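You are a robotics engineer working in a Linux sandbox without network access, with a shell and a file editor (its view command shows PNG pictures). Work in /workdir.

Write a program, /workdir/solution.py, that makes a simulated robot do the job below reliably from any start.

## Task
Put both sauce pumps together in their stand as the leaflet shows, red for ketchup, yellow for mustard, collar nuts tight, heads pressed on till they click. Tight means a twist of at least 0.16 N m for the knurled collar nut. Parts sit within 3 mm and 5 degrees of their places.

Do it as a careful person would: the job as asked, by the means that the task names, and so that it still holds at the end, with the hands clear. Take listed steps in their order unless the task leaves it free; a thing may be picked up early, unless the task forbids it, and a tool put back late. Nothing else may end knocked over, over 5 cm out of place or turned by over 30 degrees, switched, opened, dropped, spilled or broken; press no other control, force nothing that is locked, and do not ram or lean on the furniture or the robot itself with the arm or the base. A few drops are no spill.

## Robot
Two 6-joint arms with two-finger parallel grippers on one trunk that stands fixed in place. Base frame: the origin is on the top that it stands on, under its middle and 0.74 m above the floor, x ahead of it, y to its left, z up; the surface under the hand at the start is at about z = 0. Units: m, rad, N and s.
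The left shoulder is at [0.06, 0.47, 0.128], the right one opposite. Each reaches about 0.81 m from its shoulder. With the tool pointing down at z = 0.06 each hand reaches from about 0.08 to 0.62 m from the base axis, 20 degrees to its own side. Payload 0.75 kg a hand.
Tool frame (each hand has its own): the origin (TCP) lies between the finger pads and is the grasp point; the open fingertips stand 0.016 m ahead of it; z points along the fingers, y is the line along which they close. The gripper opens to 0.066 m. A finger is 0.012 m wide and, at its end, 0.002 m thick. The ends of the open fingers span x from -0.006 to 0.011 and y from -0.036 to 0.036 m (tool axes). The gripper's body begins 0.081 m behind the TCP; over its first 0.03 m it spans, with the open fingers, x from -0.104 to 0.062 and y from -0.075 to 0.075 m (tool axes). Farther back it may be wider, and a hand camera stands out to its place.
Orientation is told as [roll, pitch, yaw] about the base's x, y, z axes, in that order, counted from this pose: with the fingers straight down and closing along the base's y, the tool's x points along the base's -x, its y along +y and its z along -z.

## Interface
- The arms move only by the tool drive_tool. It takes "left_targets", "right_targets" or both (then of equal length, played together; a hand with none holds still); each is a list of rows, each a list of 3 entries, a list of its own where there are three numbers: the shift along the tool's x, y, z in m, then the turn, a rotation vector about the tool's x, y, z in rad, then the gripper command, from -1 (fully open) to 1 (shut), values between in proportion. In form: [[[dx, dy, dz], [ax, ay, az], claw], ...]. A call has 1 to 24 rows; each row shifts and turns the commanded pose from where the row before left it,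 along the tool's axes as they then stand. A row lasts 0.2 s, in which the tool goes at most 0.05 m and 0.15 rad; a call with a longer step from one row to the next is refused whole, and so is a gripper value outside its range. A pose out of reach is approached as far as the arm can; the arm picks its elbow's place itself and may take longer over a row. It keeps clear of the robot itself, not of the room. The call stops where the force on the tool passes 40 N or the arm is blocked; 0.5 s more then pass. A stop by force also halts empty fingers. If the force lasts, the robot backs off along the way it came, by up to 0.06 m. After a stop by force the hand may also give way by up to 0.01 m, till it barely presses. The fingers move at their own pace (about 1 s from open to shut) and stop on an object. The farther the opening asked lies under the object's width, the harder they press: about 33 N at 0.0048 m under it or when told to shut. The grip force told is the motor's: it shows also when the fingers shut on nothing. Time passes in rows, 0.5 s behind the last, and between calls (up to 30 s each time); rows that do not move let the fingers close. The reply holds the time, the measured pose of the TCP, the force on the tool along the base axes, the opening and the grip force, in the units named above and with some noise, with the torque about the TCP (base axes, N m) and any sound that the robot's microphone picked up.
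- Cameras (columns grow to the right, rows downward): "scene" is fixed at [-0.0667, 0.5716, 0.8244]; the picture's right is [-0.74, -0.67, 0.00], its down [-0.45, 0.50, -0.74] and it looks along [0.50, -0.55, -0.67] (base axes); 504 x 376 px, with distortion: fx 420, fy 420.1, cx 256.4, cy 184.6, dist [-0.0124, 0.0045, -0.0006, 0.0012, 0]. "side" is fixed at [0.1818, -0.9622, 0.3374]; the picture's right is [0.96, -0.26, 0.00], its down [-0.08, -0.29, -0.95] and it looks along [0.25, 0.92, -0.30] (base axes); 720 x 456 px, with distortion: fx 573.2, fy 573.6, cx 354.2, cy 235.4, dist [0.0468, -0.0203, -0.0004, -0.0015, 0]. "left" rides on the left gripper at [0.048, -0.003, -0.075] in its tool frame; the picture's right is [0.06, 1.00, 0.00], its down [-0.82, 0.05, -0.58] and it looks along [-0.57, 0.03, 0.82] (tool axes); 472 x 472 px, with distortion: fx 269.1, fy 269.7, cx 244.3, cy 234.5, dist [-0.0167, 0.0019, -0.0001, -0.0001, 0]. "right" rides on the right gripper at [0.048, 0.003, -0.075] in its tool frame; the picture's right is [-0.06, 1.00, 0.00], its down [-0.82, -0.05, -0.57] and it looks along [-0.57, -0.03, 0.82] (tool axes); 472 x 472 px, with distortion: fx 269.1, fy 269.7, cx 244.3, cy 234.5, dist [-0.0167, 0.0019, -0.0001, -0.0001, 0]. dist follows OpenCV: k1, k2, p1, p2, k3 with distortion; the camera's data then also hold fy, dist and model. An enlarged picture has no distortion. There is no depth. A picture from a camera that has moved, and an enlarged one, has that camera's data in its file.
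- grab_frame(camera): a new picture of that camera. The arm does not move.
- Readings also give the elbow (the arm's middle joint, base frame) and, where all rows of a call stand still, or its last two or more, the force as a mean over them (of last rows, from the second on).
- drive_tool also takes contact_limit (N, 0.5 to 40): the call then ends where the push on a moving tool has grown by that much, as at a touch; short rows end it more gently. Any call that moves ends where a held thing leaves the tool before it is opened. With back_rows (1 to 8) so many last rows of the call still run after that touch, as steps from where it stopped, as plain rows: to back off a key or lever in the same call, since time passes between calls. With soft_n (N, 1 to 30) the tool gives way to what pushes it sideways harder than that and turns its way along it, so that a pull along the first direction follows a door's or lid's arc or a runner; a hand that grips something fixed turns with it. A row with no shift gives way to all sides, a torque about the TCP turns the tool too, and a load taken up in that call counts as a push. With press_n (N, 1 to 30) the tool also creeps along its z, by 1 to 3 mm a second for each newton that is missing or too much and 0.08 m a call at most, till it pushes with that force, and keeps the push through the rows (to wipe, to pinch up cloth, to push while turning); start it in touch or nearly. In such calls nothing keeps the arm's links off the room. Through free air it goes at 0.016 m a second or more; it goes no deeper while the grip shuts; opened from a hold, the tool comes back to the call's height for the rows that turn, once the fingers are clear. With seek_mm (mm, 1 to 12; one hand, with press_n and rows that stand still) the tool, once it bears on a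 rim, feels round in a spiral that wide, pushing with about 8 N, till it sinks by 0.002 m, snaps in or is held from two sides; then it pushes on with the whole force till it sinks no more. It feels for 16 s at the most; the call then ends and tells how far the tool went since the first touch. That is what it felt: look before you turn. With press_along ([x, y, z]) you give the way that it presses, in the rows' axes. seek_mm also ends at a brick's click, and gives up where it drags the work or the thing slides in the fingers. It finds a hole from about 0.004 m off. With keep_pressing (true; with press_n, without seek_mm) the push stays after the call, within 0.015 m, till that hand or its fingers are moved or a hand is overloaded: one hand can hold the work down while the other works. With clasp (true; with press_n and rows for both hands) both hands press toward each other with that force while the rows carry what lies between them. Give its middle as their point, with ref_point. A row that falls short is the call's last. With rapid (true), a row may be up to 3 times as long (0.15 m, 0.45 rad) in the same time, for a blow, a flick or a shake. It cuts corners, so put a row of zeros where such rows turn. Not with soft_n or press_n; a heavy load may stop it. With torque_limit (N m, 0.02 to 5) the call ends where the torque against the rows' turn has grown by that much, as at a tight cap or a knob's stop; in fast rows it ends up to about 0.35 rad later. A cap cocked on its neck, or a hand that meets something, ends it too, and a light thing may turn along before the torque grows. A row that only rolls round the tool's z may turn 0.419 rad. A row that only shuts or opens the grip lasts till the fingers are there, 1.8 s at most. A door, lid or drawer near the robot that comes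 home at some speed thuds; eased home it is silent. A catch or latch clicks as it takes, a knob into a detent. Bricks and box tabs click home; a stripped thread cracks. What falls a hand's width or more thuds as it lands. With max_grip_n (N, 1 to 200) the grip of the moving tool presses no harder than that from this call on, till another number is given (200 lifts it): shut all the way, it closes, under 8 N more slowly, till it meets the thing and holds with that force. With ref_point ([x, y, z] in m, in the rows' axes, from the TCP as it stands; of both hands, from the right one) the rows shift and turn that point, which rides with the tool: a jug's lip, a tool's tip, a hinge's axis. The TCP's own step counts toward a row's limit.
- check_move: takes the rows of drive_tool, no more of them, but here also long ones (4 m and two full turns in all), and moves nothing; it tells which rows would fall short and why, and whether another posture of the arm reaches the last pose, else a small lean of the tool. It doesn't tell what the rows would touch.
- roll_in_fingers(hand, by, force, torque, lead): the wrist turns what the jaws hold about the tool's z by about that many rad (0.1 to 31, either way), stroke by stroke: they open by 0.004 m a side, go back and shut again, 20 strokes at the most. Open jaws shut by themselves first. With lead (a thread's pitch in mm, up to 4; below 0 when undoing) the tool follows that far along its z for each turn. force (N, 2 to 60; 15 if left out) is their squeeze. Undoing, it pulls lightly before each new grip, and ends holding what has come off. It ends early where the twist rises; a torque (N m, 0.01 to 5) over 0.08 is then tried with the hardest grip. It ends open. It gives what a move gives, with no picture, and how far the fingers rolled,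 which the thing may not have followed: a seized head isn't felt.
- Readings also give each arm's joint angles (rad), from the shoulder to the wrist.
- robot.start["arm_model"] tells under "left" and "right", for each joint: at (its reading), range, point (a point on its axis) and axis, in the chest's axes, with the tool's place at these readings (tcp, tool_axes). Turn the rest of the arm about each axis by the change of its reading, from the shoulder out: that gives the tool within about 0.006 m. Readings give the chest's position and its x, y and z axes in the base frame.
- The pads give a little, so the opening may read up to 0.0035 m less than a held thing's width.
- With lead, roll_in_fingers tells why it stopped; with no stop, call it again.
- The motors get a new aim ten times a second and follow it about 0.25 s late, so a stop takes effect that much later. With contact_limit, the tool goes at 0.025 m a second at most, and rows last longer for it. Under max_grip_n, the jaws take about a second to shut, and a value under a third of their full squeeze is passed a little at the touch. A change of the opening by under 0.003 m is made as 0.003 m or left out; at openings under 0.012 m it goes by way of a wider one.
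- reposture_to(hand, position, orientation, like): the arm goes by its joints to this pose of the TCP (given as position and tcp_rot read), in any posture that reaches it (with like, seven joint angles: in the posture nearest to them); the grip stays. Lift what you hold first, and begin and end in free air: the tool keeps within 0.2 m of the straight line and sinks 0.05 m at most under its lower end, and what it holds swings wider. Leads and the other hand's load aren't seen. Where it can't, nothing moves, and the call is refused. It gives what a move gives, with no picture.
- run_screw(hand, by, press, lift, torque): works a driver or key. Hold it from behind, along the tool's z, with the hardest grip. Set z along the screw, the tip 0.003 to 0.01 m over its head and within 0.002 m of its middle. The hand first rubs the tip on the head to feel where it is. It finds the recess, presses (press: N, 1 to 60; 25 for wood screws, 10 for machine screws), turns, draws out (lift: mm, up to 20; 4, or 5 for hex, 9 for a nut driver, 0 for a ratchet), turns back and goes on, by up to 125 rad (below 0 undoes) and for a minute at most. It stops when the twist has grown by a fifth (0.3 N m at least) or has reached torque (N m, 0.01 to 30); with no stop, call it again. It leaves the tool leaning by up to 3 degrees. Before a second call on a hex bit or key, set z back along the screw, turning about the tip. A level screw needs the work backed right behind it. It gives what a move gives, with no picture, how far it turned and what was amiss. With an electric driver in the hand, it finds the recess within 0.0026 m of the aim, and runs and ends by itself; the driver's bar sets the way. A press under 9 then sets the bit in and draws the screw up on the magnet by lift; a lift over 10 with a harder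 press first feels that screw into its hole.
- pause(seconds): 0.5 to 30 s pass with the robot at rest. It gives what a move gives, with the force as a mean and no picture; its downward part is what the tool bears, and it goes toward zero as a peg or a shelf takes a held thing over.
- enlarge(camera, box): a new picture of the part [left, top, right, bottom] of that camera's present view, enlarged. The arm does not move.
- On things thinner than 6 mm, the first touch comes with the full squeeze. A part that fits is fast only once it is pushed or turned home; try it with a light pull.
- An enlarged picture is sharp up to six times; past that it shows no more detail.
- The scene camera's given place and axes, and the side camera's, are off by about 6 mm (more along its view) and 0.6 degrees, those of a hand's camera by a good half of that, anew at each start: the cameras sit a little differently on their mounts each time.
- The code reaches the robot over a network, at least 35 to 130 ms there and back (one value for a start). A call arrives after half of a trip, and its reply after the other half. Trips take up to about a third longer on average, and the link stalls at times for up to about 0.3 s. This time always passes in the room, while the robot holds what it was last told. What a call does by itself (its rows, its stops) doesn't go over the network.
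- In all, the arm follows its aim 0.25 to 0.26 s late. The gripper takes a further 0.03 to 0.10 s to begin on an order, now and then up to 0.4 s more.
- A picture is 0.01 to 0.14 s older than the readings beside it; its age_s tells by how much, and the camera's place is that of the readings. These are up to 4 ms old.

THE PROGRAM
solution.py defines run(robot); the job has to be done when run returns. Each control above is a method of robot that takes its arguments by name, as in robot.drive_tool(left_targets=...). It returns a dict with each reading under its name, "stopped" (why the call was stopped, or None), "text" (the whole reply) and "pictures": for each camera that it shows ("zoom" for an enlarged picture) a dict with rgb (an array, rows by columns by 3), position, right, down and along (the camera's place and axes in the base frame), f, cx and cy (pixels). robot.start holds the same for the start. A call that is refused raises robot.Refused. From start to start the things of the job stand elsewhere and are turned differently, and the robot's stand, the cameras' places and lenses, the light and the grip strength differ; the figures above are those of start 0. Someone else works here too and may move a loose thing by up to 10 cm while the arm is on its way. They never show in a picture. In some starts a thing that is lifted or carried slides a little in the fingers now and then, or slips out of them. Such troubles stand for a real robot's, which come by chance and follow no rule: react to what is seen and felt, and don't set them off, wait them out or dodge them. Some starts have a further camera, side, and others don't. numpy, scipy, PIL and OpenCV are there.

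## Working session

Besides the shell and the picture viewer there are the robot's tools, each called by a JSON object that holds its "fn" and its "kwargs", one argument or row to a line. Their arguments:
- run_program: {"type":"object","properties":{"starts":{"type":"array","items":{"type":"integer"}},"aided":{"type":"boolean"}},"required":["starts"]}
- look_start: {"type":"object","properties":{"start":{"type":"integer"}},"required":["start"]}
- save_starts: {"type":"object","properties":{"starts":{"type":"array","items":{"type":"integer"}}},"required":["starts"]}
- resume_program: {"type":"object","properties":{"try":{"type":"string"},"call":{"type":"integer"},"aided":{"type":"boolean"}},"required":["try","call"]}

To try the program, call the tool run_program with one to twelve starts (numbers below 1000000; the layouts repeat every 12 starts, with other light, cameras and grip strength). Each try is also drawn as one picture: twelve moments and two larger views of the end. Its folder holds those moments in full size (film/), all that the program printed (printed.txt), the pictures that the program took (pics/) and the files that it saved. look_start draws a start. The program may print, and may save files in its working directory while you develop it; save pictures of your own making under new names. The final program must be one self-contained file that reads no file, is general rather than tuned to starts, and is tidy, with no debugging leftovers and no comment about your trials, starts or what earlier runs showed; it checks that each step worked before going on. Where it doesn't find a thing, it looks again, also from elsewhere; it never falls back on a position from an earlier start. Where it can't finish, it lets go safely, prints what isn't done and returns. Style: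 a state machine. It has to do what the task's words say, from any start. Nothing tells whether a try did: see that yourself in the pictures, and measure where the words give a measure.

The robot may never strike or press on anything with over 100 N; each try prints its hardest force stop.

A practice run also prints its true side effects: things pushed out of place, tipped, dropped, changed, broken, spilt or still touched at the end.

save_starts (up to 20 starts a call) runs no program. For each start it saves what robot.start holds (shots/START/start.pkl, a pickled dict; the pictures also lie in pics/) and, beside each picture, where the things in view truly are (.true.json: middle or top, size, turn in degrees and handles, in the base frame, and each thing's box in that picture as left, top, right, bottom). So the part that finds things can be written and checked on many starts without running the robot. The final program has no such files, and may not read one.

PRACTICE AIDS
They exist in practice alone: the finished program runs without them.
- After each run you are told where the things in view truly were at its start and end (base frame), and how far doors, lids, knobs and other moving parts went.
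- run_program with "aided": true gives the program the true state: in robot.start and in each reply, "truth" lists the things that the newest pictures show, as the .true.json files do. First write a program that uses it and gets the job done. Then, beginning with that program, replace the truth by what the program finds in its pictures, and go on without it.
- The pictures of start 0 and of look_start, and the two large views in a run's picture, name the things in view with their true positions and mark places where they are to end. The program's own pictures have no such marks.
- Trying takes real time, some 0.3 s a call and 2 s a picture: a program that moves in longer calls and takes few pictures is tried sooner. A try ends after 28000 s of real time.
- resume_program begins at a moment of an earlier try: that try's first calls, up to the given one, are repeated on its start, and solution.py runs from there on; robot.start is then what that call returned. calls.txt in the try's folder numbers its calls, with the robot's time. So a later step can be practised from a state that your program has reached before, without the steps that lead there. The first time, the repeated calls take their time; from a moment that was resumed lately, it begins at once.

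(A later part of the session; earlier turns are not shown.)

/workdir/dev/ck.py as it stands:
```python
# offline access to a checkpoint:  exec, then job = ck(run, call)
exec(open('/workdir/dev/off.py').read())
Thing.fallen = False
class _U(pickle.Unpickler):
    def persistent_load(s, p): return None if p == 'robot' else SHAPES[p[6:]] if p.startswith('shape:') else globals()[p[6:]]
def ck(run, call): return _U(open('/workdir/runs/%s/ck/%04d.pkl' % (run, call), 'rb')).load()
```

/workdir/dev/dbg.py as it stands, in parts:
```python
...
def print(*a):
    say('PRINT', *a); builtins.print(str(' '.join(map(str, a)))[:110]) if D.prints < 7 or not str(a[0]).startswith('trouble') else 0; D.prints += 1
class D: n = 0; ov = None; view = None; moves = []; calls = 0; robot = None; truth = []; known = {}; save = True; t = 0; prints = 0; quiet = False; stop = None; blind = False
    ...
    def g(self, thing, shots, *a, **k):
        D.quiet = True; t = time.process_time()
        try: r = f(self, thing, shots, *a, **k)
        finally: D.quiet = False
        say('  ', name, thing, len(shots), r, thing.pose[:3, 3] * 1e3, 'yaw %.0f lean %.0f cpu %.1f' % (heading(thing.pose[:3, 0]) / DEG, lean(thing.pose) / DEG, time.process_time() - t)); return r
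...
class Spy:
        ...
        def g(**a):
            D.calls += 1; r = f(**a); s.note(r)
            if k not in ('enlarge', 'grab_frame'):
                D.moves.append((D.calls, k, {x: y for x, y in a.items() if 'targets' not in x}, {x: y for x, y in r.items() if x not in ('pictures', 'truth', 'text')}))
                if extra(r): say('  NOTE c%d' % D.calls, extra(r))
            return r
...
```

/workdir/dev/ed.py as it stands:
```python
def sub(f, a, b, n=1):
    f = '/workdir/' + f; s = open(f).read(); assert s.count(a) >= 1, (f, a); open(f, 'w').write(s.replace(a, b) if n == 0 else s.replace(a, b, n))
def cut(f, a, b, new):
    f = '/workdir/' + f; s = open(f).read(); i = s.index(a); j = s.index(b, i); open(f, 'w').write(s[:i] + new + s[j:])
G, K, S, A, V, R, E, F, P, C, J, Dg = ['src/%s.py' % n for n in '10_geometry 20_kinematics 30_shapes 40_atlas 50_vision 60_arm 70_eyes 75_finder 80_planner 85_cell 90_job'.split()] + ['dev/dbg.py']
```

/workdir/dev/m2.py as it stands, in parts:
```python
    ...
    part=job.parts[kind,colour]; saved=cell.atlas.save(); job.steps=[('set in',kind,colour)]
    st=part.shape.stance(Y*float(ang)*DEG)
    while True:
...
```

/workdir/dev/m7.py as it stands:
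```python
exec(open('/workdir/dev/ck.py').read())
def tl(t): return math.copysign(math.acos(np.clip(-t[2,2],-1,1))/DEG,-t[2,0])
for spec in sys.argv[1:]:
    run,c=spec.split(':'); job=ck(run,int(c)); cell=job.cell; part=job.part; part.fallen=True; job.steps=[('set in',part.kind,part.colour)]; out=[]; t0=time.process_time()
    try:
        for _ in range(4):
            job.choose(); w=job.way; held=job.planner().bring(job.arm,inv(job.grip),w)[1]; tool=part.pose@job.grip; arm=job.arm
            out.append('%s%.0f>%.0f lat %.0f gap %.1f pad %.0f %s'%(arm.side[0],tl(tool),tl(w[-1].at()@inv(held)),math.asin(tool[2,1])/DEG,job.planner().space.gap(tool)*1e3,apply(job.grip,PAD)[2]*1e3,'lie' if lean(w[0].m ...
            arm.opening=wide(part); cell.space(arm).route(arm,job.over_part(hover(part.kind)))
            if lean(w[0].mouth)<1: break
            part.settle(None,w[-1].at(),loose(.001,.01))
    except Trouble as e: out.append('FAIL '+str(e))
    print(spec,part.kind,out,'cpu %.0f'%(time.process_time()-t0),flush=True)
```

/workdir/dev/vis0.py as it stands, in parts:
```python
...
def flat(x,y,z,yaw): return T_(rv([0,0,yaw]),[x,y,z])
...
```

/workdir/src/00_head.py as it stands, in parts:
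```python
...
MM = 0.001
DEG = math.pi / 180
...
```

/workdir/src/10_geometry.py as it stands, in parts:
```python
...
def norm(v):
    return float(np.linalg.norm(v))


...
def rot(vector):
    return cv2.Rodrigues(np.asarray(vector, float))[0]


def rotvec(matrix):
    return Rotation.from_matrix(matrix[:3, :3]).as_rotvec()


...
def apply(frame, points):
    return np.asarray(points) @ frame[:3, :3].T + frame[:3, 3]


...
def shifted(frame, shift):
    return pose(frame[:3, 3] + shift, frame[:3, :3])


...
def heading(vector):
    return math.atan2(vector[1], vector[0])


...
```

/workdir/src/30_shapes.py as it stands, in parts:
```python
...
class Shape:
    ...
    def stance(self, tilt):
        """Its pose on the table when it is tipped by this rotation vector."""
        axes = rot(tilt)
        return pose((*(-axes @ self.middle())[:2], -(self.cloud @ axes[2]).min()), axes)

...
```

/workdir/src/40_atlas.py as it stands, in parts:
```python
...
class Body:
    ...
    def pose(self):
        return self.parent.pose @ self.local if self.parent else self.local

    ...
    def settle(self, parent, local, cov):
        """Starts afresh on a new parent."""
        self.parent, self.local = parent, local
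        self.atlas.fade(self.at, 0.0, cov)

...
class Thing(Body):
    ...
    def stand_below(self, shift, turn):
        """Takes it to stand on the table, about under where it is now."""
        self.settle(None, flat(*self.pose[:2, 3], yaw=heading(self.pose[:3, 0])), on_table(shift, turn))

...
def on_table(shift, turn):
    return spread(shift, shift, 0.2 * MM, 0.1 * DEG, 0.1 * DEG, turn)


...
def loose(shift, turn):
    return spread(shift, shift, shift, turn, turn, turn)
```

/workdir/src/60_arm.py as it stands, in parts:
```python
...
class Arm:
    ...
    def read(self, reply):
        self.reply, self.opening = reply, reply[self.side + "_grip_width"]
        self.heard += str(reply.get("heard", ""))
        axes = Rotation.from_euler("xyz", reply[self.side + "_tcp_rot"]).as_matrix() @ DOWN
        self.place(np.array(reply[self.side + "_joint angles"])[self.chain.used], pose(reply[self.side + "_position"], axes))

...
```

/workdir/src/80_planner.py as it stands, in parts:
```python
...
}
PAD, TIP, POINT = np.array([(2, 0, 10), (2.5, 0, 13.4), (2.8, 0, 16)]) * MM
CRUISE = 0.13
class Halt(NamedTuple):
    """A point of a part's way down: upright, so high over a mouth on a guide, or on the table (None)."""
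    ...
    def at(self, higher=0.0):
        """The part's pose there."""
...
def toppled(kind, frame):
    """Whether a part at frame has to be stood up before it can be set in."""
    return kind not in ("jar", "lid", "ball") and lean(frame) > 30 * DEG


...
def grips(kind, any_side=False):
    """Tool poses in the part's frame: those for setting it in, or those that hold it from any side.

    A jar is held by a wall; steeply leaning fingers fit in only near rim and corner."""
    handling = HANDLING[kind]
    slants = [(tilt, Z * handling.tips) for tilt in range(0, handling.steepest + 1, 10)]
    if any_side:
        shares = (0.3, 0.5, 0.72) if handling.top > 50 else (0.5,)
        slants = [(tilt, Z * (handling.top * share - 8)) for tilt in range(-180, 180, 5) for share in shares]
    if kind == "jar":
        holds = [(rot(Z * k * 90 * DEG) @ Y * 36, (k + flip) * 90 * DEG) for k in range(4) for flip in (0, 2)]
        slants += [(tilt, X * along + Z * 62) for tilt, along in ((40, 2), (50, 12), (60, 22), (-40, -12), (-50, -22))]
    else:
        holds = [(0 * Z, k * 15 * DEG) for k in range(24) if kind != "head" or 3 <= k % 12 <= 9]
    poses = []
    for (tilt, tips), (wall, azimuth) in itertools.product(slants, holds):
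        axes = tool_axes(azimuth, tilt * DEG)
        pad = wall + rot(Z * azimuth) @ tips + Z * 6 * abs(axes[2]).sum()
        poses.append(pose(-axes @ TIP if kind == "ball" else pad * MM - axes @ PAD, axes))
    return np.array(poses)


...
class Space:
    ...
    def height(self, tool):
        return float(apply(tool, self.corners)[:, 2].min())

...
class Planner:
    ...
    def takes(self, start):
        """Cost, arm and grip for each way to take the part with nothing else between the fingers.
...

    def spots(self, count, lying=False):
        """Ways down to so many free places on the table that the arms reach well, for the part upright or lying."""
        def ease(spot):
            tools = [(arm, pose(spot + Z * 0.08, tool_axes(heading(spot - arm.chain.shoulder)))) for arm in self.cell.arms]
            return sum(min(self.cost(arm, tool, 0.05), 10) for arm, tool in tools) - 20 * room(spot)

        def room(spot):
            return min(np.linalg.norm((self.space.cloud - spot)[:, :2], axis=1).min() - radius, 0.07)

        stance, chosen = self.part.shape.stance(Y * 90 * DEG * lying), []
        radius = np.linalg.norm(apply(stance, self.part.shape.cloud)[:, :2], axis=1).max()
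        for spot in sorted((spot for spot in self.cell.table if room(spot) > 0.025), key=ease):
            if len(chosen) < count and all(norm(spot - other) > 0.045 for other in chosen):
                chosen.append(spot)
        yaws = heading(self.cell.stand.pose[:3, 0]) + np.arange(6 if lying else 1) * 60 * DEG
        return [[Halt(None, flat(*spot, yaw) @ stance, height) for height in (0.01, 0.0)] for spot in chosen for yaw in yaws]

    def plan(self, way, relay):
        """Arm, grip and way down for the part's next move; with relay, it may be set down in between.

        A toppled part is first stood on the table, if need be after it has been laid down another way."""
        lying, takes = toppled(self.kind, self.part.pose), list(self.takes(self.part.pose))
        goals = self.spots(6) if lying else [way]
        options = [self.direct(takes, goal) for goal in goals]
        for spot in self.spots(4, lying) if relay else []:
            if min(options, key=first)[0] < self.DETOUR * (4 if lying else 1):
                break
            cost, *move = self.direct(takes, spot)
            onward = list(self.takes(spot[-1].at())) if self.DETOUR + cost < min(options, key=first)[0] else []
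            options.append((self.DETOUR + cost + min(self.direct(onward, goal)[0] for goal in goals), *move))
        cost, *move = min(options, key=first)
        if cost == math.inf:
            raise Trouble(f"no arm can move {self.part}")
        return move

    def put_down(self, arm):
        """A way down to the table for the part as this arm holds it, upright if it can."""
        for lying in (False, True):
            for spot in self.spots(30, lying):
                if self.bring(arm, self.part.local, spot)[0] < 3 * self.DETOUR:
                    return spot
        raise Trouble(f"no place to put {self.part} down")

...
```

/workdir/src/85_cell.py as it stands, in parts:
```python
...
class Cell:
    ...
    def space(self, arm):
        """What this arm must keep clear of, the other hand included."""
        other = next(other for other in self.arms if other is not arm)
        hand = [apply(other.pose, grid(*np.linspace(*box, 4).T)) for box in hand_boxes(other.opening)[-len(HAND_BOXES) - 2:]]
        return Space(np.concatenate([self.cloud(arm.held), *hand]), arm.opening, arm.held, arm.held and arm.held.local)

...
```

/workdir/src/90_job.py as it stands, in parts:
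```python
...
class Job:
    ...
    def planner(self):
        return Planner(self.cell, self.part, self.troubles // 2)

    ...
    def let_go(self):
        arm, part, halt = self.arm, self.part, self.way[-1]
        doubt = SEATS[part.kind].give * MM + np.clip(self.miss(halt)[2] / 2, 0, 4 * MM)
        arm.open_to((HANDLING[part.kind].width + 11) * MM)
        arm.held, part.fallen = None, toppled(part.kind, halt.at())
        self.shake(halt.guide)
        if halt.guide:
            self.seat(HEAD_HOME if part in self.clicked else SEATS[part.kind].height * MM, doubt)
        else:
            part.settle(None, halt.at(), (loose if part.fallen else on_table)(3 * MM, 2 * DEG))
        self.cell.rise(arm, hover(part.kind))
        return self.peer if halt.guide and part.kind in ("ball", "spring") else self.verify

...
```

View /tmp/m.png

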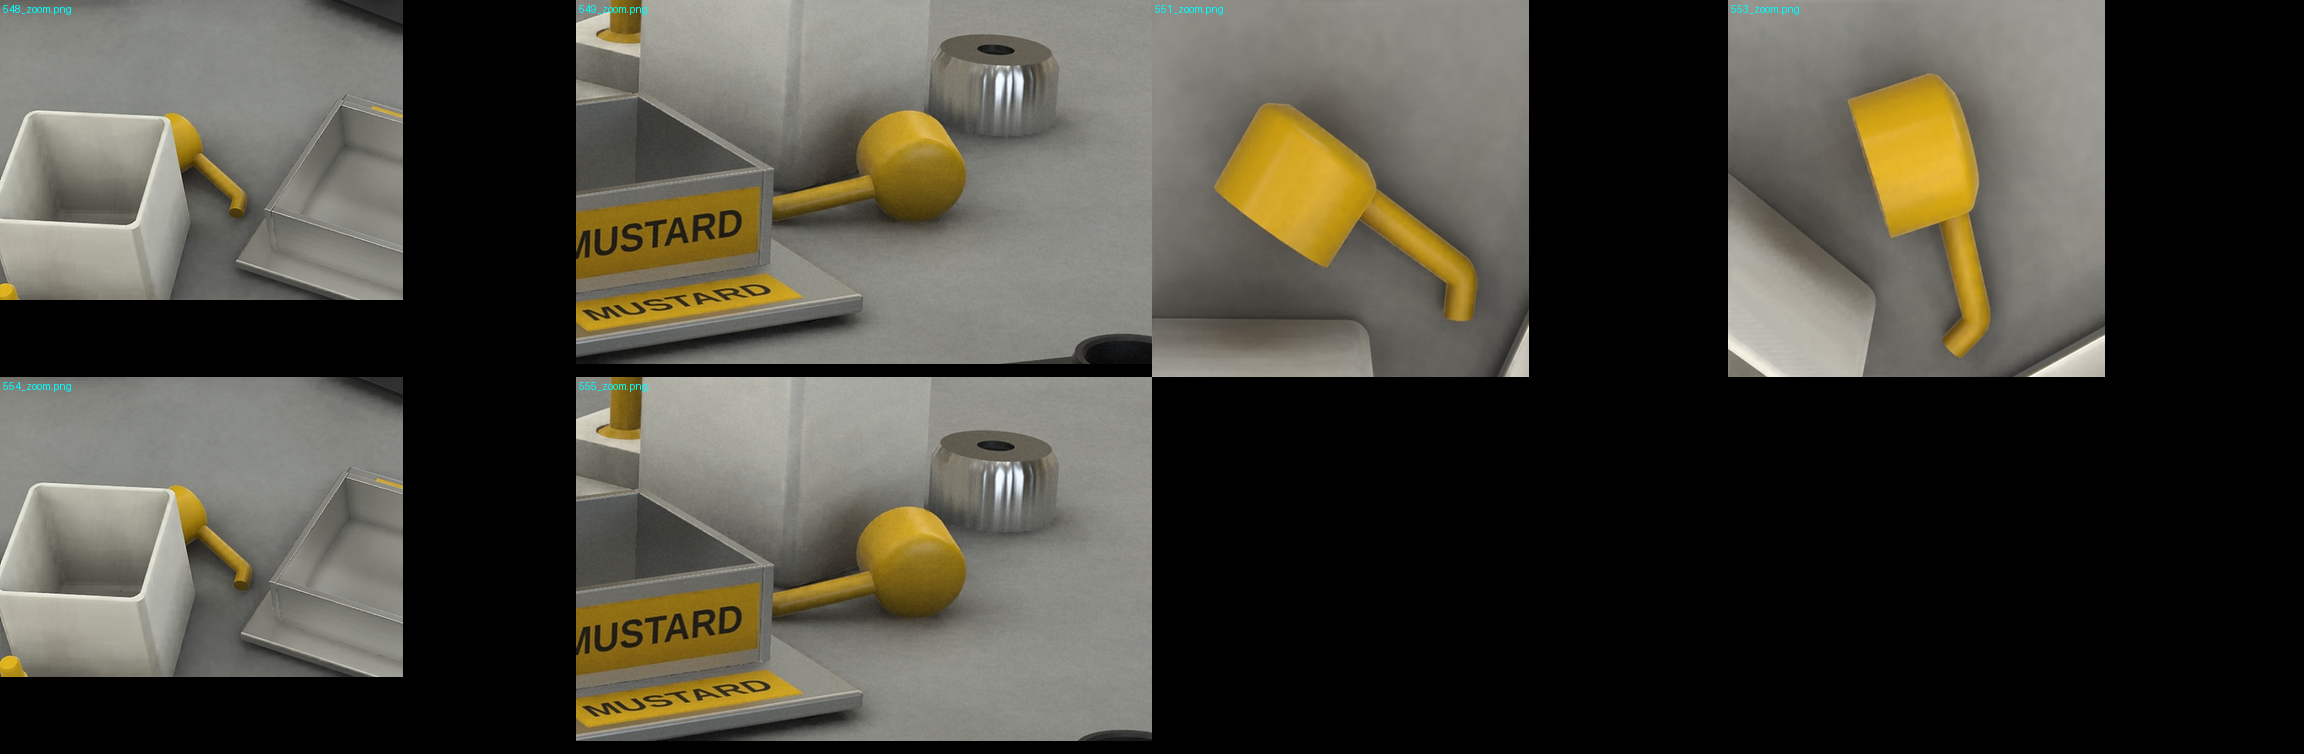

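```bash
cd /workdir && cat > /tmp/e5.py <<'EOF'
exec(open('/workdir/dev/ed.py').read())
sub(P,'''if kind != "head" or 3 <= k % 12 <= 9]''','''if kind != "head" or abs(k % 12 - 6) <= 3 + any_side]''')
sub('dev/m2.py','st=part.shape.stance(Y*float(ang)*DEG)','st=part.shape.stance(rotvec(rot(X*10*DEG*(kind=="head"))@rot(Y*float(ang)*DEG))); part.fallen=True')
sub('dev/m2.py',"part.settle(None,w[-1].at(),loose(.001,.01))","part.settle(None,w[-1].at(),loose(.001,.01)); part.fallen=toppled(kind,part.pose)")
EOF
python3 /tmp/e5.py; ls runs/036_start37/ck | tr '\n' ' '; python3 dev/m7.py 037_start45:509; c=$(ls runs/036_start37/ck | tail -5 | head -1 | cut -c1-4); python3 dev/m2.py 036_start37 $((10#$c)) 1 head:98 head:-98 head:180
```

```text
0057.pkl 0111.pkl 0158.pkl 0205.pkl 0251.pkl 0278.pkl 0349.pkl 0416.pkl 0468.pkl 0515.pkl 0545.pkl 0608.pkl 0667.pkl 0724.pkl 0792.pkl 0860.pkl 0922.pkl 0993.pkl 1040.pkl 1109.pkl 1175.pkl 037_start45:509 head ["FAIL no arm can move the yellow pump's head"] cpu 1
red head:98 [281. 188.] top to 59 ['FAIL'] cpu 2
yellow head:98 [ 231.9 -473. ] top to 171 ['FAIL'] cpu 2
red head:-98 [216.1 173.9] top to 39 ['FAIL'] cpu 1
yellow head:-98 [ 322.5 -539.2] top to 34 ['FAIL'] cpu 1
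red head:180 [213.  130.2] top to -148 ['FAIL'] cpu 3
yellow head:180 [ 354.1 -529.9] top to -108 ['FAIL'] cpu 3
```

```bash
cd /workdir && cat > /tmp/t.py <<'EOF'
exec(open('/workdir/dev/ck.py').read())
R=ck('037_start45',509).part.pose
job=ck('036_start37',922); part=job.part=job.parts['head','yellow']; part.fallen=True
for yaw in (0,1.5,3,4.5):
  part.settle(None,flat(.25,-.42,.0166,yaw)@pose(axes=R[:3,:3]),loose(.001,.01))
  p=job.planner(); tk=[t for t in p.takes(part.pose) if t[0]<math.inf]
  print(len(tk),[(round(c),a.side[0],round(math.asin((part.pose@g)[2,1])/DEG),round(math.acos(-g[2,2])/DEG),round(apply(g,PAD)[2]*1e3),round(p.space.height(g)*1e3,1)) for c,a,g in tk if g[2,2]<-.45])
EOF
python3 /tmp/t.py
```

```text
13 []
39 [(18, 'r', 20, 60, 12, -54.2), (19, 'r', 20, 55, 12, -41.5), (20, 'r', 20, 50, 12, -28.3), (32, 'r', 20, 45, 12, -15.0)]
39 [(18, 'r', 20, 60, 12, -54.2), (19, 'r', 20, 55, 12, -41.5), (20, 'r', 20, 50, 12, -28.3), (21, 'r', 20, 45, 12, -15.0)]
13 []
```

```bash
cd /workdir && cat > /tmp/e6.py <<'EOF'
exec(open('/workdir/dev/ed.py').read())
sub(P,'''    def spots(self, count, lying=False):
        """Ways down to so many free places on the table that the arms reach well, for the part upright or lying."""''',
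'''    def spots(self, count, tilts=(0,)):
        """Ways down to so many free places on the table that the arms reach well, with the part at these tilts (degrees)."""''')
cut(P,'        stance, chosen = self.part.shape.stance','        for spot in sorted','''        square, chosen = heading(self.cell.stand.pose[:3, 0]), []
        stances = [flat(yaw=square + k * 60 * DEG) @ self.part.shape.stance(Y * tilt * DEG) for tilt in tilts for k in range(6 if tilt else 1)]
        radius = np.linalg.norm(apply(stances[0], self.part.shape.cloud)[:, :2], axis=1).max()
''')
cut(P,'        yaws = heading(self.cell.stand','    def plan(','''        return [[Halt(None, shifted(stance, spot), height) for height in (0.01, 0.0)] for spot in chosen for stance in stances]

''')
sub(P,'goals = self.spots(6) if lying else [way]','goals = self.spots(6, RIGHTING.get(self.kind, [0]))[:26] if lying else [way]')
sub(P,'self.spots(4, lying) if relay','self.spots(4, [90 * lying]) if relay')
sub(P,'''        for lying in (False, True):
            for spot in self.spots(30, lying):''','''        for tilt in RIGHTING.get(self.kind, [0]) + [90]:
            for spot in self.spots(30, [tilt]):''')
sub(P,'PAD, TIP, POINT =','RIGHTING = {"nut": [0, 28], "head": [0, 28, -28]}  # tilts from which a squat part rights itself on the table\nPAD, TIP, POINT =')
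sub(J,'''            part.settle(None, halt.at(), (loose if part.fallen else on_table)(3 * MM, 2 * DEG))
''','''            part.settle(None, halt.at(), loose(3 * MM, 2 * DEG))
            if not part.fallen:
                part.stand_below(3 * MM, 2 * DEG)
''')
sub(A,'''        self.settle(None, flat(*self.pose[:2, 3], yaw=heading(self.pose[:3, 0])), on_table(shift, turn))''',
'''        self.settle(None, flat(*self.pose[:2, 3], yaw=heading(self.pose[:3, 0])) @ self.shape.stance(0 * Z), on_table(shift, turn))''')
sub('dev/m2.py','rot(X*10*DEG*(kind=="head"))@rot(Y*float(ang)*DEG)','rot(X*10*DEG*(kind=="head"))@rot(Y*float(ang)*DEG)')
sub('dev/m2.py',"part.fallen=toppled(kind,part.pose)","part.fallen=toppled(kind,part.pose); part.fallen or part.stand_below(.001,.01)")
EOF
python3 /tmp/e6.py; python3 dev/m2.py 036_start37 922 1 head:98 head:-98 head:180 & python3 dev/m2.py 036_start37 792 2 nut:90 nut:180 nut:90; wait
```

```text
red head:98 [281. 188.] top to 59 ['l-42>37 up', 'r-0>-0 IN'] cpu 2
yellow head:98 [ 231.9 -473. ] top to 171 ['FAIL'] cpu 2
red head:-98 [216.1 173.9] top to 39 ['l-42>37 up', 'r-0>-0 IN'] cpu 2
yellow head:-98 [ 322.5 -539.2] top to 34 ['r42>-37 up', 'r-0>-0 IN'] cpu 2
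red nut:90 [364.6  73.9] top to -33 ['l-10>52 up', 'r-0>-0 IN'] cpu 10
red head:180 [213.  130.2] top to -148 ['FAIL'] cpu 3
yellow head:180 [ 354.1 -529.9] top to -108 ['FAIL'] cpu 4
yellow nut:90 [ 248.6 -388.3] top to -68 ['r-30>32 up', 'r-0>-0 IN'] cpu 12
red nut:180 [339.4 157.5] top to 110 ['l55>-35 lie', 'r30>-32 up', 'r-0>-0 IN'] cpu 36
yellow nut:180 [ 385.7 -457.9] top to 60 ['r55>-38 lie', 'r30>-32 up', 'r-0>-0 IN'] cpu 35
red nut:90 [351.9  45.6] top to 170 ['l-30>32 up', 'r-0>-0 IN'] cpu 18
yellow nut:90 [ 416.6 -475.2] top to -86 ['r-35>27 up', 'r-0>-0 IN'] cpu 13
```

```bash
cd /workdir && wc -l src/*.py && cat build.sh
```

```text
    36 src/00_head.py
    97 src/10_geometry.py
    73 src/20_kinematics.py
   298 src/30_shapes.py
   139 src/40_atlas.py
   181 src/50_vision.py
   213 src/60_arm.py
   127 src/70_eyes.py
   242 src/75_finder.py
   314 src/80_planner.py
   125 src/85_cell.py
   527 src/90_job.py
  2372 total
#!/bin/bash
cd /workdir
python3 - "$@" <<'PY'
import sys,glob
parts=[open(f).read().strip('\n') for f in sorted(glob.glob('src/*.py'))+sys.argv[1:]]
open('solution.py','w').write('\n\n\n'.join(parts)+'\n')
PY
python3 -m py_compile solution.py
```

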